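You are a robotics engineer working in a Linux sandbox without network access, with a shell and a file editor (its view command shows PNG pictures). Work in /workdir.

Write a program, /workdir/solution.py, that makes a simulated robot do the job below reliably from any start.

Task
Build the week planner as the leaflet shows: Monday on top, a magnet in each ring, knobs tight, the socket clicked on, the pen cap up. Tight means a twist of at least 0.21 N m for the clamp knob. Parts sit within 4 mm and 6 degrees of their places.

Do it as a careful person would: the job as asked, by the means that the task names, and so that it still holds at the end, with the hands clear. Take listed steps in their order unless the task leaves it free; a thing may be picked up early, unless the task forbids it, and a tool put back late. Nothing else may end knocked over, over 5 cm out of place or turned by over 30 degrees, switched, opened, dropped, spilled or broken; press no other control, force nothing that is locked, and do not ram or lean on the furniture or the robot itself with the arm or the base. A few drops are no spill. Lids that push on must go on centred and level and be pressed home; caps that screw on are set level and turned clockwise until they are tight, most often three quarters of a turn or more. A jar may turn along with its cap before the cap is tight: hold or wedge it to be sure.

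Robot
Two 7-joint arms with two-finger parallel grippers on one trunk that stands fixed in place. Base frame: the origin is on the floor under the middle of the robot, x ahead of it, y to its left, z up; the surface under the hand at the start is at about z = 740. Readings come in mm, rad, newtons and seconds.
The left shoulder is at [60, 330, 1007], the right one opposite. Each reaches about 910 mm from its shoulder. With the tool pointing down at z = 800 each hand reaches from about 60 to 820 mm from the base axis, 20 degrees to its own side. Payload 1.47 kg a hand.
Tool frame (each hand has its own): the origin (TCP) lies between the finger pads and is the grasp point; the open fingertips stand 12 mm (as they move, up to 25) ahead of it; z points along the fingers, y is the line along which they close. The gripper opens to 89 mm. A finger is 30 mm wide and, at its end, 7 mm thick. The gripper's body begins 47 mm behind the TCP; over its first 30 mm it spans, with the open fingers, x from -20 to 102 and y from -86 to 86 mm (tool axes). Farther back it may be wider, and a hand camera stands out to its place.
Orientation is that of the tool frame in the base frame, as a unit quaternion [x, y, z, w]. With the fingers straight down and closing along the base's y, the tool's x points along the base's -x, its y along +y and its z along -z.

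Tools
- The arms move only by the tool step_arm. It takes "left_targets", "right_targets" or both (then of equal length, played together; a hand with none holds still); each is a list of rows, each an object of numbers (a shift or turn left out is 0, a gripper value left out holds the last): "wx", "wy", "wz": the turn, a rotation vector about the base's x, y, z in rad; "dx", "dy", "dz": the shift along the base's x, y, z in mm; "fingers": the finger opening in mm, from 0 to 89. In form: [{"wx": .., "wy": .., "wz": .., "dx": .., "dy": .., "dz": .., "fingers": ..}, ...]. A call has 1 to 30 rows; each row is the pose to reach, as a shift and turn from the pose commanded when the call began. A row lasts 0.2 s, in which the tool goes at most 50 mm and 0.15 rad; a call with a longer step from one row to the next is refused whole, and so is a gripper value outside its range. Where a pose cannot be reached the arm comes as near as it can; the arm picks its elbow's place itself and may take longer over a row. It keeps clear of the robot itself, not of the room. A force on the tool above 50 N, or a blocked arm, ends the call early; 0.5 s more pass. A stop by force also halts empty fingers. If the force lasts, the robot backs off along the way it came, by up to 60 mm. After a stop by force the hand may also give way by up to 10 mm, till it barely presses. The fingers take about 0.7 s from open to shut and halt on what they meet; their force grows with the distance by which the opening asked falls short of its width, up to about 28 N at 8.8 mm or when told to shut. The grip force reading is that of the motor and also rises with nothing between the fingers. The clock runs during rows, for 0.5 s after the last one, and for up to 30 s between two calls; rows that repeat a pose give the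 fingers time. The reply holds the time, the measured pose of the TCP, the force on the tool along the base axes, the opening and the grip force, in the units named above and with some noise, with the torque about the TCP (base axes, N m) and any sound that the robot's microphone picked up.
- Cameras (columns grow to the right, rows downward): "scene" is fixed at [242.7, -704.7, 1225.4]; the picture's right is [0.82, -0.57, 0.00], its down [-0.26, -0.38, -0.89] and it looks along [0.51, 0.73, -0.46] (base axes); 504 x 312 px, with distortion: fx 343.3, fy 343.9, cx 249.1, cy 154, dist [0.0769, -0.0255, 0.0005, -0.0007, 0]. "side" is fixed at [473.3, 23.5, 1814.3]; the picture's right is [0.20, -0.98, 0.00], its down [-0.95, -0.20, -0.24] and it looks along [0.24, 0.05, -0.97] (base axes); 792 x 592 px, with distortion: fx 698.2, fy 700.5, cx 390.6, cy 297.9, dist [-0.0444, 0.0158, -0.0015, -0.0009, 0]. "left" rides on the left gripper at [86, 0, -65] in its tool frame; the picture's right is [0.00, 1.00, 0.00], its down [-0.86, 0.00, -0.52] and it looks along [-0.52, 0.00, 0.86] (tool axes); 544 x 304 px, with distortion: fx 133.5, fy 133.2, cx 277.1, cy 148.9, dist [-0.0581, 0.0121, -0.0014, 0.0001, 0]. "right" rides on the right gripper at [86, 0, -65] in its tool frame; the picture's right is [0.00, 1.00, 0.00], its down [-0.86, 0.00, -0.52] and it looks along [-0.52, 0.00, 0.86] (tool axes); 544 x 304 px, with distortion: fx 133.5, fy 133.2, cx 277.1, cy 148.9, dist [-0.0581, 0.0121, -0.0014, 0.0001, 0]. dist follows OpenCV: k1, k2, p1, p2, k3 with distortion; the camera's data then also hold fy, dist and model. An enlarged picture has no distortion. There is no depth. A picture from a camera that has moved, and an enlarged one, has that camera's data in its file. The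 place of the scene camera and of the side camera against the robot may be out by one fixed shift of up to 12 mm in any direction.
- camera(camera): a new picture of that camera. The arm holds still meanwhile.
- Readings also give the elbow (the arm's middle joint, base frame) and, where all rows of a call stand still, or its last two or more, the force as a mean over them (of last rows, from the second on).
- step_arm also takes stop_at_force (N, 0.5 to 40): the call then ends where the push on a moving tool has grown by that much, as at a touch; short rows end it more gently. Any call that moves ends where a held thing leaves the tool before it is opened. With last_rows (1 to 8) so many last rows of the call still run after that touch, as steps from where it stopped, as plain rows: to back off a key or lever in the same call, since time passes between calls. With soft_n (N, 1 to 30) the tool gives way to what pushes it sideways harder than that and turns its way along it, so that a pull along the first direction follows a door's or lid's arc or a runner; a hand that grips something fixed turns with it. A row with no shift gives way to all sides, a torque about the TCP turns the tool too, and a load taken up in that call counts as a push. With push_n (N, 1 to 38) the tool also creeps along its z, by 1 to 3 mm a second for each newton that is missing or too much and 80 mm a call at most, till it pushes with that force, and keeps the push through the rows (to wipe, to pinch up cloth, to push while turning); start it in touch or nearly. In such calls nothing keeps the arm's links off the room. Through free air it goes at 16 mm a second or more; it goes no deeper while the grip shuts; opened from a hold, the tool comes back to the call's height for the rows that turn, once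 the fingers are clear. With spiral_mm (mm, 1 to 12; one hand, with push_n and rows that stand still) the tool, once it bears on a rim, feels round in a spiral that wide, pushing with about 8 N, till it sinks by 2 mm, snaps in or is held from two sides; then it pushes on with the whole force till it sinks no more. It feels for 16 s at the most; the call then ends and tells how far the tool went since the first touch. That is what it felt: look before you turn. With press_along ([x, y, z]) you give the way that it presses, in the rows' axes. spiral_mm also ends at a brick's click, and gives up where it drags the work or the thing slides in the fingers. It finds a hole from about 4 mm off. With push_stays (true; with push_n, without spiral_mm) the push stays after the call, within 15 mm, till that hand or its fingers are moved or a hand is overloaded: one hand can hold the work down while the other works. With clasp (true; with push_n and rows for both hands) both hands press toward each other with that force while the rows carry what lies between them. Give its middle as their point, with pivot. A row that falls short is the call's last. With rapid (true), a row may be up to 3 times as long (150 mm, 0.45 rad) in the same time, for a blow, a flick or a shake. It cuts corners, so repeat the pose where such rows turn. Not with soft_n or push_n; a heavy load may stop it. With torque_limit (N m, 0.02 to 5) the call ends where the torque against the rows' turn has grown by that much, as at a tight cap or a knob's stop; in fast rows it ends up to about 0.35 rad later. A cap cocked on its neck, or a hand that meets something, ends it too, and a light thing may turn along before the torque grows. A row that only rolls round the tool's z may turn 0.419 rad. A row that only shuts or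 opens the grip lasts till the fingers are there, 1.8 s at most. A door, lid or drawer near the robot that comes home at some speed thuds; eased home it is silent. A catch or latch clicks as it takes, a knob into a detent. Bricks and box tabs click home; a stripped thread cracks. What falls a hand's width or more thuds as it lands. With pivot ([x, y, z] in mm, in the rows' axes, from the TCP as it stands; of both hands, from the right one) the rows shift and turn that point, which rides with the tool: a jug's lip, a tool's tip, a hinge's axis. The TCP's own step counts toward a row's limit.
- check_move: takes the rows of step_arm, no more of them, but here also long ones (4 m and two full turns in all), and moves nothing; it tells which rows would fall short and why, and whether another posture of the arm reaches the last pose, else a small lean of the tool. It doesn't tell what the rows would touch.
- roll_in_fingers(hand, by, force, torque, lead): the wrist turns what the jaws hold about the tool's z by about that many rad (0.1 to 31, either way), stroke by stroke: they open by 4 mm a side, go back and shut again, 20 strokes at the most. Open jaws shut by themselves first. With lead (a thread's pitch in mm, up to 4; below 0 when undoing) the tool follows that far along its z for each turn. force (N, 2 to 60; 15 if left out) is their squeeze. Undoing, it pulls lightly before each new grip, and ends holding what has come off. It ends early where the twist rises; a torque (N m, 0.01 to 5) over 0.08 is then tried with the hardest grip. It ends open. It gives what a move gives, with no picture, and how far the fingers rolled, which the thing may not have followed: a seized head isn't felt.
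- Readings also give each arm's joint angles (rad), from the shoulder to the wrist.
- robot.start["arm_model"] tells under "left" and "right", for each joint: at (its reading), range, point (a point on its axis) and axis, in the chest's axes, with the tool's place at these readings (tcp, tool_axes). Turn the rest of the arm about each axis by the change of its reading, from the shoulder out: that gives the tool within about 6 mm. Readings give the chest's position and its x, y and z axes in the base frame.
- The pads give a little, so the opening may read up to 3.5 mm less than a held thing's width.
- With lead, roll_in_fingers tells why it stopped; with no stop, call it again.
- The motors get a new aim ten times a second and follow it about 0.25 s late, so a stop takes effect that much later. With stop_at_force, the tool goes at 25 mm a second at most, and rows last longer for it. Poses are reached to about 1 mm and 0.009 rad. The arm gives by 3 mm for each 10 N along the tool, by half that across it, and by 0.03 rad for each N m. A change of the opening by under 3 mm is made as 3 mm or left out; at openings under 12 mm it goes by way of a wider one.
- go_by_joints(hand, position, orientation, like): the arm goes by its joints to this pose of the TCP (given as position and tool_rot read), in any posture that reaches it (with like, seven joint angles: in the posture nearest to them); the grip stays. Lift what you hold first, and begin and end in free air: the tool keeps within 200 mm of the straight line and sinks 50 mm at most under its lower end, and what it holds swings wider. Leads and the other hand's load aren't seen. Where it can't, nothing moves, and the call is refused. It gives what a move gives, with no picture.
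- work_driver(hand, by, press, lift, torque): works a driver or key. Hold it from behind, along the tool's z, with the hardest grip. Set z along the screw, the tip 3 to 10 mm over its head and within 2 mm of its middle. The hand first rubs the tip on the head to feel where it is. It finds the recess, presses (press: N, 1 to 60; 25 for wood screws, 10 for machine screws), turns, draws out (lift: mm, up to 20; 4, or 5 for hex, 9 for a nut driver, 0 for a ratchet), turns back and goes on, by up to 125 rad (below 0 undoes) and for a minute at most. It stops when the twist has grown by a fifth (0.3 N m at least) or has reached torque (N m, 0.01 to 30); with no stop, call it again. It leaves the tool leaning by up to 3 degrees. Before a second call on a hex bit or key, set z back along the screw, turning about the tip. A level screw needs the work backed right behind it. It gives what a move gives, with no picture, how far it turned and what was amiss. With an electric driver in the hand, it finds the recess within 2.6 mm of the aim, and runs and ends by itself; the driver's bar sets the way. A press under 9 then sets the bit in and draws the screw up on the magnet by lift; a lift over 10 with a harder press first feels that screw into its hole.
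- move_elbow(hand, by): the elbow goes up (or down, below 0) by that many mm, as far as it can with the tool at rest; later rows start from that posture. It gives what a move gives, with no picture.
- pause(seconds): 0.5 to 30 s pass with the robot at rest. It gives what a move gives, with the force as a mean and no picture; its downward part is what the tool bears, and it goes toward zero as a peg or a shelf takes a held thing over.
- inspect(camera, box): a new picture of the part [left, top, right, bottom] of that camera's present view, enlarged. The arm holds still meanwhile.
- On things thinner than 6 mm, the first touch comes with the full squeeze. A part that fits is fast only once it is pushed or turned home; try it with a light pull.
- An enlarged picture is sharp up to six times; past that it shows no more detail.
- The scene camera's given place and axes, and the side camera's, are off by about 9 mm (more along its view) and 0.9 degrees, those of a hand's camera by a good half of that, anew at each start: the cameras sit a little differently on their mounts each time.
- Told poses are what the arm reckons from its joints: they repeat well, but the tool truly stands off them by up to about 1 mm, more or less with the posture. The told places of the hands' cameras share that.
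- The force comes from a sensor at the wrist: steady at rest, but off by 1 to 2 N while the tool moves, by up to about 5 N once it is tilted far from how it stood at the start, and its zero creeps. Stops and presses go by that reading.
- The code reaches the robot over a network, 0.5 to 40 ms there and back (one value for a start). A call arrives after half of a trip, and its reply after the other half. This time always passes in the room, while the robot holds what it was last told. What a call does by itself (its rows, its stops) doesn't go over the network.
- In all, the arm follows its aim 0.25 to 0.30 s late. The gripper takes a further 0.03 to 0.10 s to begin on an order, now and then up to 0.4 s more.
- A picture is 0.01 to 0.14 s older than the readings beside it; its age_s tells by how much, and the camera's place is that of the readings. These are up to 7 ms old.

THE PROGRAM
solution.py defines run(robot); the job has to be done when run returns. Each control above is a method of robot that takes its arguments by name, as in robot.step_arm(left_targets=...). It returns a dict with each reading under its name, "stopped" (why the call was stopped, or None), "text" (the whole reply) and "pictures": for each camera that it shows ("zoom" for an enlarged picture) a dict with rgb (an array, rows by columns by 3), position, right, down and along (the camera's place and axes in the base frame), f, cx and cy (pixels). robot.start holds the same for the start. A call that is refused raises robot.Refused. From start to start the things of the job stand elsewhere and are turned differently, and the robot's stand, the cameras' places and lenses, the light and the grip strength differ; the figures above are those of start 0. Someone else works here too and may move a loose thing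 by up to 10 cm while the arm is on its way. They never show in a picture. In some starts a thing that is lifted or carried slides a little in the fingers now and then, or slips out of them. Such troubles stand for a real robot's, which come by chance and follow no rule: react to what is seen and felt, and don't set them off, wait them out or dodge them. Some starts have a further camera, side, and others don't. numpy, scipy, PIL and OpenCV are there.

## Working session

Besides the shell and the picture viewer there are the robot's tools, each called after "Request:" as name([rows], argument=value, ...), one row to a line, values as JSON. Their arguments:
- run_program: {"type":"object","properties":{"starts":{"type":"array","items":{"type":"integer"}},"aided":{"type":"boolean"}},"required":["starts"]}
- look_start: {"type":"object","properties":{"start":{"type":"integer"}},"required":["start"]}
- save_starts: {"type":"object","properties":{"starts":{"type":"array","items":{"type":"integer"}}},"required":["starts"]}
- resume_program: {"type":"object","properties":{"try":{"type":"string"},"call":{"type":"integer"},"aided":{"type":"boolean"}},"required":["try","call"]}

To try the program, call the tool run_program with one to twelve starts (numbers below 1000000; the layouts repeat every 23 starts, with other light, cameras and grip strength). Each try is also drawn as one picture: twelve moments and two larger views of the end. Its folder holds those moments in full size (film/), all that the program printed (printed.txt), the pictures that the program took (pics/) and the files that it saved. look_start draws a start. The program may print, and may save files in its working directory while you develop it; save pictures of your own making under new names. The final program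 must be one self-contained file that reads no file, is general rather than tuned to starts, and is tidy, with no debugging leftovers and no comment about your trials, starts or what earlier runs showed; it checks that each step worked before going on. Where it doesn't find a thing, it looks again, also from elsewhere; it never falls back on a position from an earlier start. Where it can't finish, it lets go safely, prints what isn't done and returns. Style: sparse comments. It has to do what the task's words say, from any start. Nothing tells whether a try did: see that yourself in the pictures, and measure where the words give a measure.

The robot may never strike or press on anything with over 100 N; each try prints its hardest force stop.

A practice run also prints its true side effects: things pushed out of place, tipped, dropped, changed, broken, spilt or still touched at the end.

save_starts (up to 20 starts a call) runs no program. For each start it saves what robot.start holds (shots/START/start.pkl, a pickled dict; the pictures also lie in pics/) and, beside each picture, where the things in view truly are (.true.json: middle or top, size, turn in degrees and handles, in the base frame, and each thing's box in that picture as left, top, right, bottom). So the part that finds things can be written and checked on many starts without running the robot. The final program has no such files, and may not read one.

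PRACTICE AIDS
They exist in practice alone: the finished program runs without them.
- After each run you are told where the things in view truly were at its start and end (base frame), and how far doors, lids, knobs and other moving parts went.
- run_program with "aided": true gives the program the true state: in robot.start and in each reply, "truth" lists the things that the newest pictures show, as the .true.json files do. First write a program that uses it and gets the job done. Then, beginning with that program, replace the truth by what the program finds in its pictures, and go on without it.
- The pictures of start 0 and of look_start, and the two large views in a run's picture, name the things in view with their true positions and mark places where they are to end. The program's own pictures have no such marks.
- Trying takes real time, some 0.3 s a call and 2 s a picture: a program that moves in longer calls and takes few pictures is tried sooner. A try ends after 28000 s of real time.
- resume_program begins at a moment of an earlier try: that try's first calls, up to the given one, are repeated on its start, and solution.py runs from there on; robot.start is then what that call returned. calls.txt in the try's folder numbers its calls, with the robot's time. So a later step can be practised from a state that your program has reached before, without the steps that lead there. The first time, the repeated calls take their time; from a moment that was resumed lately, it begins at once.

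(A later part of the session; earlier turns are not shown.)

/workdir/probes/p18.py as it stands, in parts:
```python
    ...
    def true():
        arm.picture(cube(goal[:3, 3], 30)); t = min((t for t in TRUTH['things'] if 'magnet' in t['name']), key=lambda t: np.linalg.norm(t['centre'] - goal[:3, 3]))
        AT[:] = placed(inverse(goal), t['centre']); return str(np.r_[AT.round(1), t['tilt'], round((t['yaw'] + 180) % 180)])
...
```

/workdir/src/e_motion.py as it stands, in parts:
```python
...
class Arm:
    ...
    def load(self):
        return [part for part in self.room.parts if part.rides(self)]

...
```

```bash
cd /workdir && ls runs | tr '\n' ' ' | cut -c1-1500; echo; for r in 045_start7 047_start7; do echo == $r; grep TRIAL runs/$r/dev.txt | cut -c1-170 | head -50; done
```

```text
003_start0 005_start0 006_start0 007_start0 008_start0 008_start3 008_start5 009_start0 010_start0 011_start0 011_start4 011_start7 011_start8 012_start0 013_start0 014_start0 015_start0 016_start0 017_start0 018_start0 019_start1 020_start1 021_start0 022_start0 023_start0 024_start0 025_start0 026_start2 027_start9 028_start0 029_start1 030_start9 031_start4 032_start4 033_start4 034_start12 034_start3 035_start12 036_start12 037_start12 038_start12 039_start12 041_start3 041_start8 042_start0 042_start7 043_start3 043_start5 044_start0 044_start7 045_start7 046_start1 046_start10 046_start13 046_start20 047_start7 

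== 045_start7
[833] TRIAL first -0.7:1.3 CLING 0.6:-1.9
[837] TRIAL 25 fast -0.6:0.8 CLING -0.1:-1.7
[840] TRIAL 25 guard -0.3:0.2 CLING 0.5:-1.2
[856] TRIAL 25 slow 0.3:2.0 no 4.6:-0.4
[865] TRIAL 25 mid 0.5:2.3 no 5.0:-0.3
[869] TRIAL 25 short 0.3:1.1 CLING 1.1:-1.5
[878] TRIAL 25 over -0.7:1.5 no 3.8:-0.1
[883] TRIAL 25 fast -0.3:0.6 CLING 0.7:-2.3
[892] TRIAL 25 guard -0.1:0.1 no 5.7:0.1
[904] TRIAL 25 slow 0.2:1.7 CLING 1.2:-2.8
[913] TRIAL 25 mid 1.4:3.6 no 5.2:0.2
[918] TRIAL 25 short 1.3:2.3 CLING 2.8:-1.9
[926] TRIAL 25 over 0.5:3.5 CLING 2.0:-2.4
[935] TRIAL 25 fast 0.3:1.8 no 5.1:0.2
[944] TRIAL 25 guard 0.8:0.8 no 6.8:-0.0
[958] TRIAL 25 slow 1.6:1.3 no 7.1:0.2
[967] TRIAL 25 mid 1.0:4.2 no 4.6:0.1
[972] TRIAL 25 short 1.1:1.4 CLING 2.0:-1.6
[979] TRIAL 25 over 0.2:4.4 CLING 1.7:-1.7
[988] TRIAL 25 fast 0.4:1.9 no 4.9:-0.1
[991] TRIAL 25 guard 0.6:0.2 CLING 1.3:-1.3
[1006] TRIAL 25 slow 1.2:1.3 no 5.5:-0.2
[1015] TRIAL 25 mid 1.1:2.6 no 5.4:-0.2
[1024] TRIAL 25 short 1.1:1.0 no 6.2:-0.3
[1030] TRIAL 25 over 0.5:2.5 CLING 1.3:-1.6
[1039] TRIAL 7 fast 0.9:1.9 no 5.3:0.0
[1048] TRIAL 10 fast 0.7:2.3 no 5.1:-0.3
[1057] TRIAL 14 fast 0.5:1.0 no 5.2:-0.2
[1066] TRIAL 18 fast 1.1:1.3 no 5.0:-0.1
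[1075] TRIAL 7 fast 0.5:0.4 no 5.1:-0.0
[1084] TRIAL 10 fast 0.3:0.8 no 4.6:-0.1
[1093] TRIAL 14 fast 0.3:0.4 no 4.6:-0.2
[1102] TRIAL 18 fast 0.1:0.4 no 4.7:-0.1
[1103] TRIAL base true[-2.  3. -0.] y-89 t0 true[-2.  -0.4  5. ] y-92 t89
== 047_start7
[837] TRIAL first -2.6:1.6 no 5.0:-0.1
[862] TRIAL 10 None 6.6:-0.1 -2.9:1.5 [ 0.  -0.3] [-0.5  0.1] no 4.0:0.1
[876] TRIAL 10 1 -1.9:0.2 -1.9:1.6 [-0.5 -0.3] [-0.2  0.1] no 5.2:-0.1
[893] TRIAL 10 3 -0.2:0.1 -2.7:1.6 [ 0.  -0.1] [-0.3 -0.2] no 4.8:0.1
[917] TRIAL 10 None 7.0:0.2 -2.2:1.8 [-0.5 -0.1] [-0.5  0.3] no 5.2:0.2
[931] TRIAL 10 1 -2.0:0.1 -2.4:1.5 [-0.4 -0.2] [0.2 0.2] no 5.2:0.2
[947] TRIAL 10 3 -0.4:0.2 -2.2:1.6 [ 0.2 -0.1] [-0.3  0.1] no 5.0:0.4
[971] TRIAL 10 None 6.6:0.4 -2.4:1.9 [-0.4 -0. ] [-0.5  0.3] no 4.8:-0.1
[985] TRIAL 10 1 -2.2:0.6 -2.5:1.7 [-0.3 -0.1] [0.4 0.5] no 5.0:0.5
[1001] TRIAL 10 3 -0.5:0.5 -2.1:1.4 [-0.4 -0.1] [0.3 0.1] no 5.3:0.6
[1024] TRIAL 10 None 7.0:0.4 -1.8:1.6 [-0.4 -0.4] [-0.3  0.2] no 5.9:0.0
[1045] TRIAL 10 1 -1.9:0.2 -8.1:1.5 [0.2 0.2] [0.5 0.5] no -0.8:0.1
[1068] TRIAL 10 3 0.6:0.3 -7.8:1.2 [-0.1 -0. ] [-0.5  0.4] no -0.5:0.0
[1100] TRIAL 10 None 6.6:0.1 -8.2:2.7 [-0.2  0.2] [0.2 0.2] no -1.7:0.0
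[1121] TRIAL 10 1 -2.3:0.1 -8.1:1.7 [0.  0.2] [0.4 0.4] no -0.2:0.0
[1145] TRIAL 10 3 -0.3:0.4 -8.2:2.3 [-0.2  0.1] [0.  0.2] no -1.8:-0.1
[1177] TRIAL 10 None 6.5:0.5 -8.0:2.2 [-0.7  0.2] [0.4 0.1] no -0.8:-0.0
[1199] TRIAL 10 1 -1.8:0.2 -8.6:2.1 [-0.6 -0. ] [0.9 0.2] no -2.1:-0.2
[1223] TRIAL 10 3 0.0:0.0 -8.1:1.6 [-0.4 -0.2] [-0.1  0.2] no -1.3:-0.4
[1255] TRIAL 10 None 6.2:-0.4 -8.7:2.5 [-0.1  0.1] [1.2 0.2] no -1.2:-0.4
[1276] TRIAL 10 1 -1.7:-0.3 -8.1:1.5 [-0.3 -0.1] [0.5 0. ] no -1.1:-0.4
[1301] TRIAL 10 3 -0.1:-0.1 -8.8:2.2 [-0.1 -0.1] [-0.1  0. ] no -1.8:-0.1
[1302] TRIAL base true[-0.  1. -0.] y-90 t0 true[ -24.6   -2.2 -147.3] y103 t0
```

```bash
cd /workdir && sed -n '/^class Arm/,$p' src/e_motion.py | cut -c1-200 | head -135
```

```text
class Arm:
    def __init__(self, room, hand):
        start = room.robot.start
        self.room, self.hand, self.side = room, hand, 1 if hand == 'left' else -1
        self.chain = Chain(start['arm_model'][hand], frame(start['chest position'], np.transpose(start['chest axes'])))
        self.lens = lens = start['pictures'][hand]
        axes = Rotation.from_matrix(np.c_[lens['right'], lens['down'], lens['along']]).as_matrix()
        self.mount = inverse(self.pose) @ frame(lens['position'], axes)
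        self.white, self.aim = np.ones(3), self.pose

    def reading(self, name):
        return np.array(self.room.readings[f'{self.hand}_{name}'], float)

    @property
    def pose(self):
        return frame(self.reading('position'), Rotation.from_quat(self.reading('tool_rot')).as_matrix())

    @property
    def joints(self):
        return self.reading('joint angles')

    @property
    def width(self):
        return float(np.clip(self.reading('grip_width'), 0, 89))

    @property
    def wrench(self):
        return np.array([self.reading('wrist_force'), self.reading('ft_torque')])

    @property
    def other(self):
        return self.room.right if self is self.room.left else self.room.left

    @property
    def load(self):
        return [part for part in self.room.parts if part.rides(self)]

    def hand_boxes(self, opening=None):
        """The gripper and what it holds, in the tool frame."""
        held = [part.shape.boxes.at(inverse(self.pose) @ part.pose) for part in self.load]
        return Boxes.join([gripper_boxes(self.width if opening is None else opening)] + held)

    def body(self):
        centres, radii = self.chain.spheres(self.chain.forward(self.joints)[3])
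        links = Boxes(centres[0], np.tile(np.eye(3), (len(radii), 1, 1)), np.outer(radii, [0.9] * 3))
        return Boxes.join([links, gripper_boxes(self.width).at(self.pose)])

    def obstacles(self, skip=()):
        return Boxes.join([*self.room.fixtures.values(), self.room.boxes(self.load + list(skip)), self.other.body()])

    def link_room(self, q, obstacles):
        centres, radii = self.chain.spheres(self.chain.forward(q)[3])
        return (obstacles.distances(centres.reshape(-1, 3)).min(0).reshape(len(centres), -1) - radii)[:, 1:].min(1)

    def postures(self, poses, obstacles, count=40):
        """Postures at the first pose from which the tool can run on through the others, and their costs."""
        q = self.chain.postures(poses[0])
        if not len(q):
            return q, np.zeros(0)
        order = np.argsort(self.chain.discomfort(q))[:1 + len(q) * 3 // 4]
        way = [T for A, B in zip(poses, poses[1:]) for T in between(A, B, 35)]
        trail, good = self.chain.follow(q[order[::1 + len(order) // count]], poses[:1] + way)
        flat, shape = trail.reshape(-1, 7), trail.shape[:2]
        good &= self.link_room(flat, obstacles).reshape(shape).min(1) > 8
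        good &= self.chain.agility(flat).reshape(shape).min(1) > (0.045 if way else 0)
        return trail[good, 0], self.chain.discomfort(flat).reshape(shape).max(1)[good]

    def path_check(self, goal):
        """A test of whether a close row of postures keeps the arm clear on its way to the goal."""
        obstacles, hand, ends = self.obstacles(), self.hand_boxes(), self.chain.forward([self.joints, goal])[0]
        slack = [min(hand.at(T).clearance(obstacles), MARGIN) - 4 for T in ends]
        ceiling = max(ends[:, 2, 3].max() + 80, TABLE + 380)
        edge = min(ends[:, 0, 3].min() - 30, 420 if self.load else 300)

        def clear(q):
            poses = self.chain.forward(q)[0]
            at = poses[:, :3, 3]
            if at[:, 2].max() > ceiling or at[:, 0].min() < edge or self.link_room(q, obstacles).min() < 5:
                return False
            need = np.min([s + 0.2 * np.linalg.norm(at - T[:3, 3], axis=1) for s, T in zip(slack, ends)], 0)
            return all(hand.at(poses[i]).clearance(obstacles) >= min(need[i], MARGIN)
                       for i in np.argsort(np.arange(len(q)) % 7))

        return clear

    def low_route(self, goal):
        """A path on which the joints turn evenly while the load keeps low and off the table's edge, in case it slips."""
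        start, clear, random = self.joints, self.path_check(goal), self.room.random
        A, B = np.c_[self.chain.forward([start, goal])[0][:, :3, 3], [0, 1]]
        tracks = []
        for stray in np.linspace(0, 1, 300):
            stops = A + (B - A) * np.sort(random.uniform(size=(2, 3)), 0)[:, [0, 0, 1, 2]]
            stops[:, :3] += stray * random.uniform((-130, -130, 0), (130, 130, 260), (2, 3))
            tracks.append(np.vstack([A, stops, B]))

        def exposure(track):
            harm = track[:, 2] - TABLE + 2 * np.maximum(570 - track[:, 0], 0) + 10 * np.maximum(515 - track[:, 0], 0)
            return (harm[1:] + harm[:-1]) @ np.linalg.norm(np.diff(track, axis=0), axis=1)

        paces = np.r_[[1 / 20] * 3, len(joint_line(start, goal))]
        for track in sorted(tracks, key=exposure):
            track = np.vstack([np.linspace(a, b, 2 + int(np.linalg.norm((b - a) * paces))) for a, b in zip(track, track[1:])])
            q = self.chain.nudged(start + track[:, 3:] * (goal - start), track[:, :3])
            if self.chain.margins(q[1:]).min() > 0 and np.abs(np.diff(q, axis=0)).max() < 0.15 and clear(q):
                return q
        return None

    def route(self, goal):
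        """Postures to pass by straight lines in joint space, found by growing a tree of moves from either end."""
        start, clear, random = self.joints, self.path_check(goal), self.room.random
        if clear(joint_line(start, goal)):
            return [start, goal]
        ends, trees = self.chain.forward([start, goal])[0], [[[start]], [[goal]]]
        for attempt in range(400):
            mine, theirs = trees[attempt % 2], trees[1 - attempt % 2]
            aim = start + (goal - start) * random.uniform(size=7) + random.normal(size=7) * (0.15 + attempt / 600)
            if attempt < 60:
                end, across = ends[attempt % 2], (ends[1 - attempt % 2] - ends[attempt % 2])[:3, 3]
                offset = random.normal(size=3) * 30 + Z * (40 + 12 * (attempt % 20))
                offset += attempt // 20 * random.uniform(0, 0.6) * across
                aim = self.chain.follow(mine[0], between(end, shifted(end, offset), 60))[0][0, -1]
            aim = np.clip(aim, *self.chain.limits.T)
            branch = min(mine, key=lambda path: effort(path[-1], aim))
            if not clear(joint_line(branch[-1], aim)):
                continue
            mine.append(branch + [aim])
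            for other in sorted(theirs, key=lambda path: effort(path[-1], aim))[:3]:
                if clear(joint_line(aim, other[-1])):
                    path, stops = (mine[-1] + other[::-1])[::-1 if attempt % 2 else 1], [0]
                    while stops[-1] < len(path) - 1:
                        stops.append(next(j for j in range(len(path) - 1, stops[-1], -1)
                                          if j == stops[-1] + 1 or clear(joint_line(path[stops[-1]], path[j]))))
                    return [path[i] for i in stops]
        return None
```

```bash
cd /workdir && sed -n '/^class Arm/,$p' src/e_motion.py | cut -c1-200 | sed -n '136,300p'
```

```text
    def travel(self, T, *arguments, **options):
        if not self.reach(T, *arguments, **options):
            raise Trouble(f'the {self.hand} arm has no way to {T[:3, 3].round()}')

    def reach(self, T, then=(), like=None, opening=None, avoid=()):
        """Goes to T through free air, in a posture fit for the straight moves that follow; tells whether it could."""
        if self.hand_boxes().at(T).clearance(self.obstacles()) < 0:
            return False
        goals, costs = self.postures([T, *then], Boxes.join([self.obstacles(), *avoid]))
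        goals = goals[np.argsort(costs + effort(goals, self.joints if like is None else like))]
        routes, move = ((self.low_route, self.route), self.glide) if self.load else ((self.route,), self.swing)
        for route, goal in itertools.product(routes, goals[::1 + len(goals) // 4]):
            path = route(goal)
            if path is not None and move(path, T):
                self.rows([T], opening)
                return True
        return False

    def swing(self, path, T):
        """Runs through the postures in hops; tells whether the robot took them all."""
        hops = [q for a, b in zip(path, path[1:])
                for q in np.linspace(a, b, 2 + int(np.max(np.abs(b - a) * JOINT_WEIGHTS) / 0.8))[1:]]
        return all(map(self.hop, hops, [*self.chain.forward(hops)[0][:-1], T]))

    def glide(self, path, T):
        """Carries a load gently: the tool follows the path in rows, and hops only set the posture right."""
        way = np.vstack([joint_line(a, b, 0.01) for a, b in zip(path, path[1:])])
        poses = self.chain.forward(way)[0]
        paces = np.cumsum([0] + [max(np.divide(gap(A, B), (34, 6))) for A, B in zip(poses, poses[1:])])
        marks = np.searchsorted(paces, np.linspace(0, paces[-1], 2 + int(paces[-1]))[1:-1])
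        way, poses = np.vstack([way[marks], path[-1]]), [*poses[marks], T]
        obstacles = self.obstacles()
        while poses:
            trail = self.chain.follow([self.joints], poses[:30])[0][0]
            near = np.max(np.abs(trail - way[:30]) * JOINT_WEIGHTS, 1) < 0.25
            safe = (self.chain.agility(trail) > 0.07) & (self.chain.margins(trail) > 0) & (self.link_room(trail, obstacles) > 5)
            count = int(np.cumprod(near & safe).sum())
            if count and self.rows(poses[:count]):
                raise Trouble(f'the {self.hand} arm was stopped on its way')
            count = count or min(2, len(poses))
            if not self.hop(way[count - 1], poses[count - 1]):
                return False
            way, poses = way[count:], poses[count:]
        return True

    def hop(self, q, T):
        try:
            reply = self.room.call('go_by_joints', hand=self.hand, position=T[:3, 3].tolist(), like=q.tolist(),
                                   orientation=Rotation.from_matrix(T[:3, :3]).as_quat().tolist())
        except Trouble:
            return False
        self.aim = self.pose if reply['stopped'] else T
        if reply['stopped']:
            raise Trouble(f'the {self.hand} arm was stopped on its way')
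        return True

    def rows(self, poses, opening=None, **options):
        rows = []
        for T in poses:
            values = np.r_[T[:3, 3] - self.aim[:3, 3], turn_vector(T[:3, :3] @ self.aim[:3, :3].T)].round(5)
            rows.append(dict(zip(('dx', 'dy', 'dz', 'wx', 'wy', 'wz'), values.tolist())))
            if opening is not None:
                rows[-1]['fingers'] = float(opening)
        stopped = self.room.call('step_arm', **{f'{self.hand}_targets': rows}, **options)['stopped']
        self.aim = self.pose if stopped else poses[-1]
        return stopped

    def line(self, T, step=25.0, **options):
        """Moves straight to T; tells why it stopped short, if it did."""
        while True:
            poses = between(self.aim, T, step)
            stopped = self.rows(poses[:30], **options)
            if stopped or len(poses) <= 30:
                return stopped

    def shift(self, offset, step=25.0, **options):
        return self.line(shifted(self.aim, offset), step, **options)

    def slide(self, T, normal):
        """Draws the tool to T against friction, without leaving the plane across this normal."""
        for _ in range(4):
            offset = flattened((T - self.pose)[:3, 3], normal)
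            if np.linalg.norm(offset) < 0.7 or self.shift(offset, 1, stop_at_force=10):
                break
        self.shift(flattened((T - self.aim)[:3, 3], normal))

    def weigh(self):
        """The force and torque on the wrist at rest."""
        self.rows([self.aim])
        return self.wrench

    def creep(self, way, force, steps, rest):
        """Takes small steps along the way till they meet this force; tells whether they did."""
        for _ in range(steps):
            self.shift(0.8 * way)
            if (rest - self.wrench[0]) @ way > force:
                return True
        return False

    def grip(self, opening):
        self.rows([self.aim] * 2, opening)

    def picture(self, points=None, least=91):
        """An enlarged picture of the region round the points; without points, of the whole view."""
        camera, lens = self.pose @ self.mount, self.lens
        size = np.array(lens['rgb'].shape[1::-1], float)
        low, high = np.zeros(2), size
        if points is not None:
            local = placed(inverse(camera), points)
            flat = local[:, :2] / np.maximum(local[:, 2:], 10)
            r2 = np.minimum(np.sum(flat ** 2, 1, keepdims=True), 5)
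            pixels = flat * (1 + lens['dist'][0] * r2 + lens['dist'][1] * r2 ** 2) * lens['f'] + [lens['cx'], lens['cy']]
            low, high = np.clip(pixels.min(0), 0, size), np.clip(pixels.max(0), 0, size)
            span = size * np.clip(np.max((high - low + 8) / size), least / size[0], 1)
            low = np.clip((low + high - span) / 2, 0, size - span)
            high = low + span
        picture = self.room.call('inspect', camera=self.hand, box=np.r_[low, high].tolist())['pictures']['zoom']
        return View(picture, camera, self.white).block(Boxes.join([gripper_boxes(self.width).at(self.pose), self.other.body()]))

    def calibrate(self):
        """Finds how the camera really sits from pictures of the hand's own fingers over bare table."""
        shots = []
        for opening in (22, 55, 89):
            self.grip(opening)
            corners = [(x, y, 10) for x in (-35, 22) for y in (-64, 64)]
            shots.append((finger_outline(self.width), self.picture(placed(self.pose, corners))))
        for sigma in ((4, 4, 7, 0.6, 0.6, 0.6), (1, 1, 1.5, 0.4, 0.4, 0.4)):
            for _, view in shots:
                view.pose, view.blockers = self.mount, Boxes.join([])
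            fit = Fit(shots, np.eye(4), sigma, axes=self.mount[:3, :3], pivot=self.mount[:3, 3])
            self.mount = inverse(fit.pose) @ self.mount
        return fit.score

    def sees_from(self, T, points, screens):
        """The share of the points that the camera would see with the tool at T."""
        camera = T @ self.mount
        local = placed(inverse(camera), points)
        within = np.all(np.abs(local[:, :2]) < local[:, 2:] * [1.5, 1.0], 1)
        return np.mean(within & ~Boxes.join([screens, gripper_boxes(89).at(T).only(np.arange(13))]).hide(points, camera[:3, 3], 0))
```

```bash
cd /workdir && for r in 036_start12 037_start12 038_start12; do echo == $r; grep -v "^\[[0-9]*\] \(travel\|look\|view\|take\|bring\)" runs/$r/dev.txt | grep -i "exp\|trace\|gap\|pull\|:" | cut -c1-330 | head -14; done
```

```text
== 036_start12
[826] PROFILE 4 |p1.2 3.8:0.5 3.9:0.5 2.2:-0.9 2.1:0.1 1.0:0.5 0.3:1.1 0.0:2.1 |t [-1  3 12 90 91] |o36 [-1  3 13 90 90] |o4 [-1  3 12 90 91] |z-3 -0.8:1.0(1,4) |t [-1  3 12 91 92] |o36 [-1  3 13 90 91] |o4 [-2  2 13 92 94] |x3 -0.4:-0.0(-1,3) |t [-1  2 13 92 95] |o19 [-1  3 13 90 91] |o36 [-1  3 13 90 91] |o4 [-1  2 12 92 94] |
[890] PROFILE 3 |p1.2 4.3:0.1 2.7:-0.7 3.1:-0.1 2.0:0.2 1.6:0.6 0.5:1.5 |t [ 0  4 11 90 90] |o36 [ 1 -1 12 90 91] |o4 [ 0 -1 12 90 91] |z-3 0.1:0.6(-0,3) |t [ 0 -1 11 90 90] |o36 [ 1 -2 12 90 90] |o4 [ 1 -2 12 90 90] |x3 -0.0:0.3(-3,0) |t [ 1 -2 12 90 90] |o19 [ 3 -2 12 90 90] |o36 [ 3 -2 12 90 90] |o4 [ 3 -2 11 90 90] |u1 0.4:-
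[961] PROFILE 2 |p1.2 4.2:-0.4 3.2:-0.3 1.5:-0.7 1.6:-1.1(-0,1) 1.0:0.6(0,1) 0.5:1.3 |u1.2 0.5:0.2 1.5:-0.2 1.8:-1.6(-1,-1) |t [ 2  4 14 90 90] |o19 [ 2  4 13 91 89] |o36 [ 2  4 13 91 89] |o4 [ 2  4 13 91 89] |z-3 1.7:1.3(1,4) |t [ 2  3 13 91 89] |o36 [ 1  3 13 90 90] |o4 [ 1  3 12 92 89] |x3 2.7:0.9(-2,3) |t [ 2  3 13 92 89] |o
[1036] PROFILE 1 |p1.2 4.2:-0.1 3.3:-0.1 2.3:-5.9(-1,-2) 1.5:-0.3 1.7:0.1 0.8:0.6 0.1:1.0 -0.1:2.0 |u1.2 -0.1:1.9 -0.1:0.6 0.6:0.0 1.7:0.0 2.9:-0.1 |t [ 0  5 15 90 90] |o19 [40 57 12 90 90] |o36 [40 57 12 90 90] |o4 [40 57 12 90 90] |z-3 3.1:-0.0 |t [40 57 12 90 90] |o36 [40 57 12 90 90] |o4 [40 57 12 90 90] |x3 2.8:-0.2 |t [40 
[1097] PROFILE 0 |p1.2 3.7:0.4 3.9:0.4 3.0:0.0 1.6:0.5 1.5:2.0 |u1.2 1.5:0.7 2.5:0.3 3.6:0.6 4.6:0.4 4.4:0.3 |p0.5 4.5:0.3 3.3:0.0 2.3:0.0 2.3:0.4 1.3:0.2 1.3:2.1 |t [ 0  3 13 91 90] |o19 [ 0 -3 13 89 91] |o29 [ 0 -3 13 89 91] |o4 [ 0 -3 13 89 91] |x2 0.0:-0.3(-2,0) |t [ 1 -3 13 89 91] |o19 [ 1 -3 13 90 91] |o29 [ 1 -3 13 90 91]
[1186]   lower end [-0.5  0.4 22.1  0.2 -0.1  0.1] F [ 0.   0.3  4.   0.1  0.1 -0. ] steps 13 maxlat 0.7 maxT 0.07 Fz 23:1 22:3 23:4 22:2 22:2 22:4 22:2 22:4
[1245]   lower end [ 1.3  1.1 22.8 -0.1 -0.1  0.2] F [-0.1  0.1  1.2  0.   0.   0. ] steps 4 maxlat 0.1 maxT 0.02 Fz 23:1
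[1255]   lower end [-0.9 -1.2 22.9  0.2  0.1 -0.1] F [-0.1 -0.4  4.6  0.1  0.1  0. ] steps 8 maxlat 0.6 maxT 0.09 Fz 23:1 23:3 23:3 23:5
[1271]   lower end [-0.2  0.5 22.6  0.2 -0.3  0. ] F [-0.1  0.   4.6  0.1  0.1  0. ] steps 8 maxlat 0.7 maxT 0.13 Fz 23:2 23:3 23:5
[1354]   lower end [-2.6 -1.5 22.3 -0.2 -0.3 -0.2] F [-0.2 -0.4  4.6  0.2  0.   0. ] steps 13 maxlat 1.0 maxT 0.18 Fz 22:1 22:3 22:4 22:2 22:3 22:4 22:2 22:3 22:5
[1443]   lower end [ 1.8  1.1 22.2 -0.1  0.1  0.1] F [-0.2 -0.1  3.5  0.1  0.  -0. ] steps 15 maxlat 0.9 maxT 0.07 Fz 22:2 22:3 22:4 22:2 22:2 22:3 22:5 22:2 22:3 22:4
[1556]   lower end [-0.   0.6 22.2 -0.1 -0.3  0.1] F [0.2 0.2 3.6 0.1 0.  0. ] steps 11 maxlat 0.5 maxT 0.18 Fz 22:2 22:3 22:4 22:1 22:2 22:4
[1643]   lower end [ 0.9  1.5 22.1  0.3  0.3  0.2] F [-0.1 -0.3  4.   0.1 -0.   0. ] steps 13 maxlat 0.5 maxT 0.06 Fz 23:2 23:3 23:3 22:4 22:2 22:4 22:3 22:3 22:4
[1681]   lower end [-0.4  0.5 22.4 -0.3 -0.4  0. ] F [-0.4  0.1  4.1  0.1 -0.   0. ] steps 12 maxlat 0.8 maxT 0.13 Fz 23:2 23:2 23:4 23:2 23:2 22:3 22:4
== 037_start12
== 038_start12
[1145]   ~ step_arm stops so far: 1, the hardest at 50 N | stopped in row 8 (right hand): the force on the tool passed its limit at 50 N (the readings are from after the stop); the commanded pose is now the measured one
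[1146]   ~ step_arm stops so far: 1, the hardest at 50 N
[1147]   ~ step_arm stops so far: 1, the hardest at 50 N
[1149]   ~ step_arm stops so far: 1, the hardest at 50 N
[1150]   ~ step_arm stops so far: 1, the hardest at 50 N
[1151]   ~ step_arm stops so far: 1, the hardest at 50 N
[1152]   ~ step_arm stops so far: 1, the hardest at 50 N
[1153]   ~ go_by_joints stops so far: 1, the hardest at 50 N
[1154]   ~ go_by_joints stops so far: 1, the hardest at 50 N
[1155]   ~ go_by_joints stops so far: 1, the hardest at 50 N
[1156]   ~ step_arm stops so far: 1, the hardest at 50 N
[1157]   ~ go_by_joints stops so far: 1, the hardest at 50 N
[1158]   ~ go_by_joints stops so far: 1, the hardest at 50 N
[1159]   ~ step_arm stops so far: 1, the hardest at 50 N
```

```bash
cd /workdir && ls runs/046_start10 runs/046_start10/film | head -40; cat probes/log.py | cut -c1-220; grep -h -o "heard[^|;]*" runs/04[4-7]*/dev.txt | sort | uniq -c | sort -rn | head
```

```text
runs/046_start10:
calls.txt
ck_1036.pkl
ck_1077.pkl
ck_1116.pkl
ck_1221.pkl
ck_1382.pkl
ck_157.pkl
ck_1883.pkl
ck_1977.pkl
ck_269.pkl
ck_319.pkl
ck_33.pkl
ck_382.pkl
ck_440.pkl
ck_495.pkl
ck_546.pkl
ck_595.pkl
ck_648.pkl
ck_706.pkl
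ck_799.pkl
ck_806.pkl
ck_897.pkl
dev.txt
film
film.png
log.pkl
pics
printed.txt
solution.py

runs/046_start10/film:
00_0s.png
01_53s.png
02_134s.png
03_209s.png
04_336s.png
05_514s.png
06_786s.png
07_1032s.png


import pickle, os, time, traceback
LOG = []
_out = open('dev.txt', 'w')
np.set_printoptions(suppress=True, linewidth=200, precision=2, legacy='1.25')
CALLS = [0]
def say(*a):
    print(f'[{CALLS[0]}]', *a, file=_out); _out.flush()
def xyz(T): return np.r_[T[:3,3],np.degrees(turn_vector(T[:3,:3]))]
_call = Room.call
def call(self, control, **k):
    try: r = _call(self, control, **k)
    except Trouble as e:
        say('REFUSED', control, {a: np.round(b, 2) for a, b in k.items() if a in ('position', 'like')}, self.readings.get(k.get('hand', 'left') + '_joint angles'), str(e)[:200]); CALLS[0] += 1; raise
    CALLS[0] += 1
    if r.get('truth') and control == 'inspect': TRUTH['things'] = r['truth']['things'] if isinstance(r['truth'], dict) else r['truth']
    extra = [l for l in r['text'].split('\n') if not l.startswith(('t:', 'left_', 'right_', 'chest', 'left joints', 'right joints')) and 'joints allow' not in l and 'stops so far' not in l] if control not in ('inspect', 
    if (r.get('stopped') or extra) and not (len(extra) == 1 and 'as much as was asked' in extra[0]): say('  ~', control, ' | '.join(extra).replace('the force on the tool changed by as much as was asked; the commanded pos
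    return r
Room.call = call
_picture = Arm.picture
def picture(self, points=None, least=91):
    v = _picture(self, points, least); v.index = len(LOG)
    if len(LOG) > 20: settle(LOG[-20])
    LOG.append(dict(rgb=cv2.imencode('.jpg', np.ascontiguousarray(v.rgb), [cv2.IMWRITE_JPEG_QUALITY, 97, cv2.IMWRITE_JPEG_SAMPLING_FACTOR, cv2.IMWRITE_JPEG_SAMPLING_FACTOR_444])[1].tobytes(), f=v.f, cx=v.centre[0], cy=v.
    return v
Arm.picture = picture
_sighting = Sighting.__init__
def sighting(self, kind, guess, views, sigma, *a, **k):
    _sighting(self, kind, guess, views, sigma, *a, **k)
    if not QUIET[0]:
        name = NAMES.get(id(kind))
        for v in views: LOG[v.index]['fits'].append((name, guess, self.pose, sigma, a))
        say('  see', name, [v.index for v in views], 'q %.2f s %.2f n %d mm %.2f' % (self.quality, self.fit.score, self.fit.count, self.mismatch), 'd', placed(self.pose, kind.shape.middle) - placed(guess, kind.shape.midd
Sighting.__init__ = sighting
QUIET, NAMES, TAG = [False], {}, ['']
_identify = Handler.identify
def identify(self, parts, former, views):
    QUIET[0] = True; t0 = time.time()
    lost = [p for p in parts if p.pose is None]
    try: return _identify(self, parts, former, views)
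    finally:
        QUIET[0] = False
        say('found', views[0].index, views[-1].index, round(time.time() - t0, 1), '; '.join(f'{p.name[:4]} ' + ('MISSING' if p.pose is None else str(p.centre.round().astype(int))) for p in lost))
Handler.identify = identify
_examine = Handler.examine
def examine(self, part):
    a, t0 = part.pose, time.time(); FALLEN.clear(); _examine(self, part)
    for s in FALLEN:
        for v in s.views: LOG[v.index]['fits'].append((NAMES.get(id(part.kind)), a, s.pose, None, ()))
        was = part.pose; part.put(s.pose)
        say('EXAMINE', part.name, was is not None, part.centre.round(), 'up', part.pose[2, :3].round(2), 'moved', np.round(gap(a, part.pose)), 'q', [round(s.quality, 2)], [v.index for v in s.views], truly(part), 'mm %.2f
FALLEN, _fallen = [], fallen_sighting
def fallen_sighting(*a): FALLEN.append(_fallen(*a)); return FALLEN[-1]
Handler.examine = examine
_gone = Handler.gone
def gone(self, part, views):
    QUIET[0] = True
    try: return _gone(self, part, views)
    finally: QUIET[0] = False
Handler.gone = gone
def traced(cls, name, show):
    f = getattr(cls, name)
    def g(self, *a, **k):
        t0 = time.time(); r = f(self, *a, **k); say(name, show(self, r, *a), '%.1fs' % (time.time() - t0)); return r
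    setattr(cls, name, g)
def pose_words(T):
    z = T[:3, 2]; return f'{T[:3,3].round().astype(int)} z{z.round(2)} x{T[:3,0].round(1)}'
def leg_words(legs): return ' + '.join(f'{l.take.arm.hand} c{l.cost:.1f} h{l.take.hold.tool[:3,3].round()} o{l.take.opening} {pose_words(l.take.pose @ l.take.grasp)} -> {pose_words(l.leave.pose @ l.leave.grasp)}' for l i
traced(Planner, 'relay', lambda s, r, *a: s.part.name + ' ' + leg_words(r)); traced(Planner, 'handover', lambda s, r, *a: s.part.name + ' ' + leg_words(r))
_take = Handler.take
def take(self, part, leg):
    say('TAKE', part.name, leg_words([leg])); _take(self, part, leg); say('  held', leg.take.arm.width, truly(part))
Handler.take = take
TRUTH = {}
def truly(part):
    word = part.name.split()[-1]
    things = [t for t in TRUTH.get('things', []) if word in t['name']]
    if not things or part.pose is None: return ''
    mid = np.array([0, 0, 20.]) if word == 'base' else part.shape.middle
    c = placed(part.pose, mid); t = min(things, key=lambda t: np.linalg.norm(t['centre'] - c))
    return f"true{(t['centre'] - c).round(1)} y{t['yaw']:.0f} t{t['tilt']}"
_lower = Handler.lower
def lower(part, goal, *a, **k):
    arm = part.carrier; _line = arm.line; rec = []
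    def line(T, *a, **k):
        s = _line(T, *a, **k); rec.append((xyz(inverse(goal) @ part.pose), arm.wrench)); return s
    arm.line = line
    try: return _lower(part, goal, *a, **k)
    finally:
        del arm.line
        rest = rec[0][1]; W = np.array([(w - rest).ravel() for _, w in rec[1:]])
        say('  lower end', rec[-1][0].round(1), 'F', W[-1].round(1), 'steps', len(rec), 'maxlat %.1f maxT %.2f' % (np.abs(W[:, :2]).max(), np.abs(W[:, 3:]).max()), 'Fz', ' '.join('%.0f:%.0f' % (p[2], (w[0] - rest[0]) @ g
Handler.lower = staticmethod(lower)
_line_up = Handler.line_up
def line_up(self, part, seat):
    r = _line_up(self, part, seat); say('  lined', r, truly(part), 'base', truly(self.base)); return r
Handler.line_up = line_up
_confirm = Handler.confirm
def confirm(self, arm, part):
    try: return _confirm(self, arm, part)
    finally: say('  CONFIRM', part.name, truly(part), 'base', truly(self.base))
Handler.confirm = confirm
_fit = Fit.__init__
def fit(self, shots, guess, sigma, *a, **k):
    _fit(self, shots, guess, sigma, *a, **k)
    if shots[0][0].spacing == 2.5:
        v = shots[0][1]; c = k.get('pivot'); c = guess[:3, 3] if c is None else c
        LOG[v.index]['built'] = ({k: x for k, x in vars(shots[0][0]).items() if k not in ('boxes', 'rows')}, self.pose)
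        say('  site', v.index, 'q %.2f n %d' % (self.score, self.count), 'd', placed(self.pose @ inverse(guess), c) - c, np.degrees(turn_vector(self.pose[:3,:3] @ guess[:3,:3].T)), 'eye', v.eye.round())
Fit.__init__ = fit
_trouble = Trouble.__init__
def trouble(self, *a): _trouble(self, *a); say('TROUBLE', str(self)[:150])
Trouble.__init__ = trouble
def settle(p):
    v = p.pop('view', None)
    if v: p['blockers'] = vars(v.blockers); p['pose2'] = v.pose; p['shade'] = v.shade
def save():
    for p in LOG: settle(p)
    pickle.dump(LOG, open('log.pkl', 'wb'))
def cube(c, r): return np.array(c) + r * np.array(list(itertools.product((-1, 1), repeat=3)))
def plain(job, v):
    if isinstance(v, Part): return ('@part', job.room.parts.index(v))
    if isinstance(v, Arm): return ('@arm', v.hand)
    if isinstance(v, Boxes): return ('@boxes', vars(v))
    if isinstance(v, Hold): return ('@hold', vars(v))
    if isinstance(v, dict): return {k: plain(job, x) for k, x in v.items()}
    if isinstance(v, list): return [plain(job, x) for x in v]
    return v
def live(job, v):
    if isinstance(v, tuple) and len(v) == 2 and isinstance(v[0], str) and v[0][0] == '@':
        return job.room.parts[v[1]] if v[0] == '@part' else getattr(job.room, v[1]) if v[0] == '@arm' else Hold(**v[1]) if v[0] == '@hold' else Boxes(**v[1])
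    if isinstance(v, dict): return {k: live(job, x) for k, x in v.items()}
    if isinstance(v, list): return [live(job, x) for x in v]
    return v
def state(job):
    drop = ('room', 'robot', 'kind', 'shape', 'chain', 'lens', 'readings', 'arms', 'steps', 'attempt')
    return [(o, {k: v for k, v in vars(o).items() if k not in drop}) for o in [job, job.room, *job.room.arms, *job.room.parts]]
def checkpoint(job, name):
    st = {k: v for k, v in START[0].items() if k != 'truth'}; st['pictures'] = {h: dict(st['pictures'][h], rgb=np.zeros(st['pictures'][h]['rgb'].shape[:2] + (0,))) for h in ('left', 'right')}
    pickle.dump((CALLS[0], st, {k: v for k, v in job.room.readings.items() if k not in ('pictures', 'truth')}, [plain(job, d) for o, d in state(job)]), open(f'ck_{CALLS[0]}.pkl', 'wb'))
    pass
START, T0 = [None], time.time()
def make_job(robot, resume=None):
    if resume:
        CALLS[0], st, readings, states = pickle.load(open(f'/workdir/runs/{resume[0]}/ck_{resume[1]}.pkl', 'rb'))
        class Shim:
            start = st
            def __getattr__(s, n): return getattr(robot, n)
        job = Job(Shim()); START[0] = st
        job.room.readings.update(readings); job.room.readings.update(robot.start)
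        for (o, _), d in zip(state(job), states): vars(o).update(live(job, d))
    else:
        job = Job(robot); START[0] = robot.start
    NAMES.update({id(p.kind): i for i, p in enumerate(job.room.parts)}); NAMES.update({id(p.kind): p.name.split()[-1] if 'strip' not in p.name else p.kind.colour for p in job.room.parts})
    return job
src_run = run
def run(robot):
    try: main(robot)
    except Exception: say('CRASH', ' | '.join(l.strip() for l in traceback.format_exc().split('\n') if '~~' not in l and '^^' not in l)[-700:]); print('crash')
    finally: save()
      1 heard: thud 
```

```bash
cd /workdir && python3 - <<'E'
import json,glob
f=glob.glob('shots/0/**/*side.true.json',recursive=True)[0]
d=json.load(open(f)); 
t=d['things'] if isinstance(d,dict) else d
print(d.keys() if isinstance(d,dict) else '')
for x in t:
    if 'magnet' in x['name'] or 'yellow' in x['name']: print(x)
E
grep -n -i "cling\|TAKE magnet" runs/046_start10/dev.txt runs/046_start1/dev.txt runs/046_start13/dev.txt | cut -c1-230 | head -30; sed -n 807,840p runs/046_start13/calls.txt | cut -c1-200
```

```text
dict_keys(['time_s', 'things'])
{'name': 'pin magnet', 'centre': [548.0, 205.0, 751.0], 'size': [22.0, 21.0, 23.0], 'yaw': -91.0, 'tilt': 0, 'foot_top_z': [740.0, 763.0], 'box': [282, 392, 297, 407]}
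{'name': 'pin magnet', 'centre': [584.0, 122.0, 751.0], 'size': [22.0, 21.0, 23.0], 'yaw': -78.0, 'tilt': 0, 'foot_top_z': [740.0, 763.0], 'box': [340, 380, 355, 395]}
{'name': 'pin magnet', 'centre': [530.0, 45.0, 751.0], 'size': [22.0, 21.0, 23.0], 'yaw': -82.0, 'tilt': 0, 'foot_top_z': [740.0, 763.0], 'box': [381, 426, 396, 441]}
{'name': 'pin magnet', 'centre': [587.0, 61.0, 751.0], 'size': [22.0, 21.0, 23.0], 'yaw': -53.0, 'tilt': 0, 'foot_top_z': [740.0, 763.0], 'box': [379, 387, 393, 402]}
{'name': 'pin magnet', 'centre': [557.0, -29.0, 751.0], 'size': [22.0, 21.0, 23.0], 'yaw': -122.0, 'tilt': 0, 'foot_top_z': [740.0, 763.0], 'box': [432, 419, 447, 434]}
runs/046_start10/dev.txt:4:[33] TAKE magnet right c3.7 h[-3.  0. 33.] o36 [647  57 774] z[ 0.22  0.13 -0.97] x[0.8 0.5 0.3] -> [520 197 773] z[ 0.13  0.22 -0.97] x[0.5 0.8 0.3]
runs/046_start10/dev.txt:13:[51] TAKE magnet right c3.1 h[ 0.  0. 33.] o36 [607 -46 774] z[-0.  0. -1.] x[ 1.   0.3 -0. ] -> [ 542 -180  773] z[ 0.  0. -1.] x[0.9 0.5 0. ]
runs/046_start10/dev.txt:22:[72] TAKE magnet left c3.4 h[ 0.  0. 33.] o36 [602 135 773] z[-0.  0. -1.] x[ 0.9  0.5 -0. ] -> [522 260 773] z[ 0.  0. -1.] x[0.9 0.5 0. ]
runs/046_start10/dev.txt:258:[806] TAKE magnet left c4.8 h[-3.  0. 33.] o36 [532 -10 774] z[ 0.25 -0.07 -0.97] x[ 0.9 -0.3  0.3] -> [608 -25 918] z[ 0.97 -0.   -0.26] x[-0.3  0.  -1. ]
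runs/046_start10/dev.txt:267:[894]   cling T8.4 f3.9 T0.2 f4.2 T0.2 f3.7 T0.9 f3.1 T0.8 f3.8 T0.3 T2.4 T0.6 [0.7 0.5 0.4]
runs/046_start10/dev.txt:272:[897] TAKE magnet left c4.5 h[ 0.  0. 33.] o36 [521  88 774] z[-0. -0. -1.] x[-1.  -0.3  0. ] -> [608  12 885] z[ 1. -0.  0.] x[ 0.  0. -1.]
runs/046_start10/dev.txt:281:[947]   cling T9.1 f3.8 T0.3 T1.8 T1.0 [-0.5  0.3 -2. ]
runs/046_start10/dev.txt:284:[966]   cling T1.4 T2.5 T1.7 [-0.1  0.1 -2.1]
runs/046_start10/dev.txt:287:[986]   cling T2.0 T2.6 T1.9 [-0.2  0.2 -2.1]
runs/046_start10/dev.txt:290:[1003]   cling T1.6 T2.4 T1.7 [-0.4  0.4 -1.8]
runs/046_start10/dev.txt:293:[1018]   cling T0.9 T2.3 T1.0 [-0.2  0.2 -1.9]
runs/046_start10/dev.txt:296:[1033]   cling T0.8 T1.6 T1.5 [-0.7  0.1 -1.7]
runs/046_start10/dev.txt:301:[1036] TAKE magnet left c4.8 h[-3.  0. 33.] o36 [ 541 -177  773] z[ 0.13 -0.22 -0.97] x[ 0.5 -0.8  0.3] -> [608 -60 858] z[ 0.97 -0.   -0.26] x[-0.3  0.  -1. ]
runs/046_start10/dev.txt:310:[1074]   cling T8.0 T1.8 T1.1 [-0.5  0.5  0.6]
runs/046_start10/dev.txt:315:[1077] TAKE magnet left c4.9 h[ 0.  0. 33.] o36 [522 201 773] z[-0.  0. -1.] x[0.5 0.9 0. ] -> [608  48 825] z[ 1. -0.  0.] x[-0. -0.  1.]
runs/046_start10/dev.txt:324:[1113]   cling T8.1 T0.8 T0.7 [-0.7  1.1  0.7]
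runs/046_start10/dev.txt:329:[1116] TAKE magnet left c5.8 h[-9.  0. 35.] o36 [525 269 774] z[-0.08 -0.49 -0.87] x[ 0.1  0.9 -0.5] -> [606 -24 804] z[ 0.87  0.   -0.5 ] x[ 0.5 -0.   0.9]
runs/046_start10/dev.txt:338:[1218]   cling T7.2 f3.5 T0.9 f3.9 T1.3 f2.6 T0.1 f3.4 T0.1 f3.3 T0.4 f3.3 T0.8 T1.0 T0.5 [-0.2 -0.6 -3.5]
runs/046_start1/dev.txt:240:[726] TAKE magnet left c4.8 h[-3.  0. 33.] o24 [541  -3 774] z[ 0.22 -0.13 -0.97] x[ 0.8 -0.5  0.3] -> [617 -15 919] z[ 0.97 -0.   -0.26] x[-0.3  0.  -1. ]
runs/046_start1/dev.txt:249:[761]   cling T8.2 T2.2 T1.3 [-0.1  0.   0.4]
runs/046_start1/dev.txt:254:[764] TAKE magnet left c4.4 h[ 0.  0. 33.] o36 [536  33 773] z[-0.  0. -1.] x[-0.9 -0.5 -0. ] -> [616  21 885] z[ 1. -0. -0.] x[-0. -0. -1.]
runs/046_start1/dev.txt:263:[800]   cling T8.5 T1.4 T1.7 [-1.5 -0.8  0.7]
runs/046_start1/dev.txt:268:[803] TAKE magnet left c4.4 h[ 0.  0. 33.] o36 [521 -87 773] z[ 0.  0. -1.] x[0.9 0.5 0. ] -> [616 -51 855] z[ 1. -0. -0.] x[0. 0. 1.]
runs/046_start1/dev.txt:277:[841]   cling T8.7 T1.6 T0.9 [-0.1  0.7  0.1]
runs/046_start1/dev.txt:282:[844] TAKE magnet left c4.7 h[ 0.  0. 33.] o36 [525 100 773] z[ 0.  0. -1.] x[ 1. -0.  0.] -> [616  57 825] z[ 1. -0. -0.] x[0. 0. 1.]
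runs/046_start1/dev.txt:291:[880]   cling T7.4 T0.8 T0.7 [-0.6  0.7  1. ]
runs/046_start1/dev.txt:296:[883] TAKE magnet left c5.8 h[-9.  0. 35.] o36 [524 140 775] z[ 0.25  0.43 -0.87] x[-0.4 -0.7 -0.5] -> [614 -14 804] z[ 0.87 -0.   -0.5 ] x[ 0.5 -0.   0.9]
runs/046_start1/dev.txt:308:[1027]   cling T6.6 f3.1 T0.5 f4.5 T1.3 f4.2 T0.7 f3.0 T0.7 f3.5 T0.6 f3.2 T0.3 f3.3 T0.1 f3.0 T1.6 f3.0 T0.4 f4.1 T0.0 T1.7 T-0.1 [-0.5  0.2 -0.1]
runs/046_start1/dev.txt:312:[1192] TROUBLE the magnet does not cling
runs/046_start1/dev.txt:313:[1192]   cling T0.4 f4.5 T1.0 f3.9 T0.9 f3.8 T0.7 f2.4 T0.1 f3.4 T0.2 f4.5 T0.7 f4.7 T1.5 f4.5 T1.0 f3.9 T0.6 f4.6 T0.7 f4.6 T1.1 f4.6 T0.7 f4.6 T0.8 f3.3 T0.7 f3.5 [-0.2  0.3 -0.1]
807 1150.4 s step_arm
808 1151.1 s step_arm
809 1151.8 s step_arm
810 1152.6 s step_arm
811 1153.3 s step_arm
812 1154.0 s step_arm
813 1154.8 s step_arm
814 1155.5 s step_arm
815 1156.2 s step_arm
816 1156.9 s step_arm
817 1158.1 s step_arm
818 1158.8 s step_arm
819 1159.5 s step_arm
820 1160.2 s step_arm
821 1161.0 s step_arm
822 1161.7 s step_arm
823 1162.4 s step_arm
824 1163.2 s step_arm
825 1163.9 s step_arm
826 1164.6 s step_arm
827 1165.8 s step_arm
828 1166.5 s step_arm
829 1167.2 s step_arm
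830 1167.9 s step_arm
831 1168.7 s step_arm
832 1169.4 s step_arm
833 1170.1 s step_arm
834 1170.8 s step_arm
835 1171.6 s step_arm
836 1172.3 s step_arm
837 1173.0 s step_arm
838 1174.2 s step_arm
839 1174.9 s step_arm
840 1175.6 s step_arm
```

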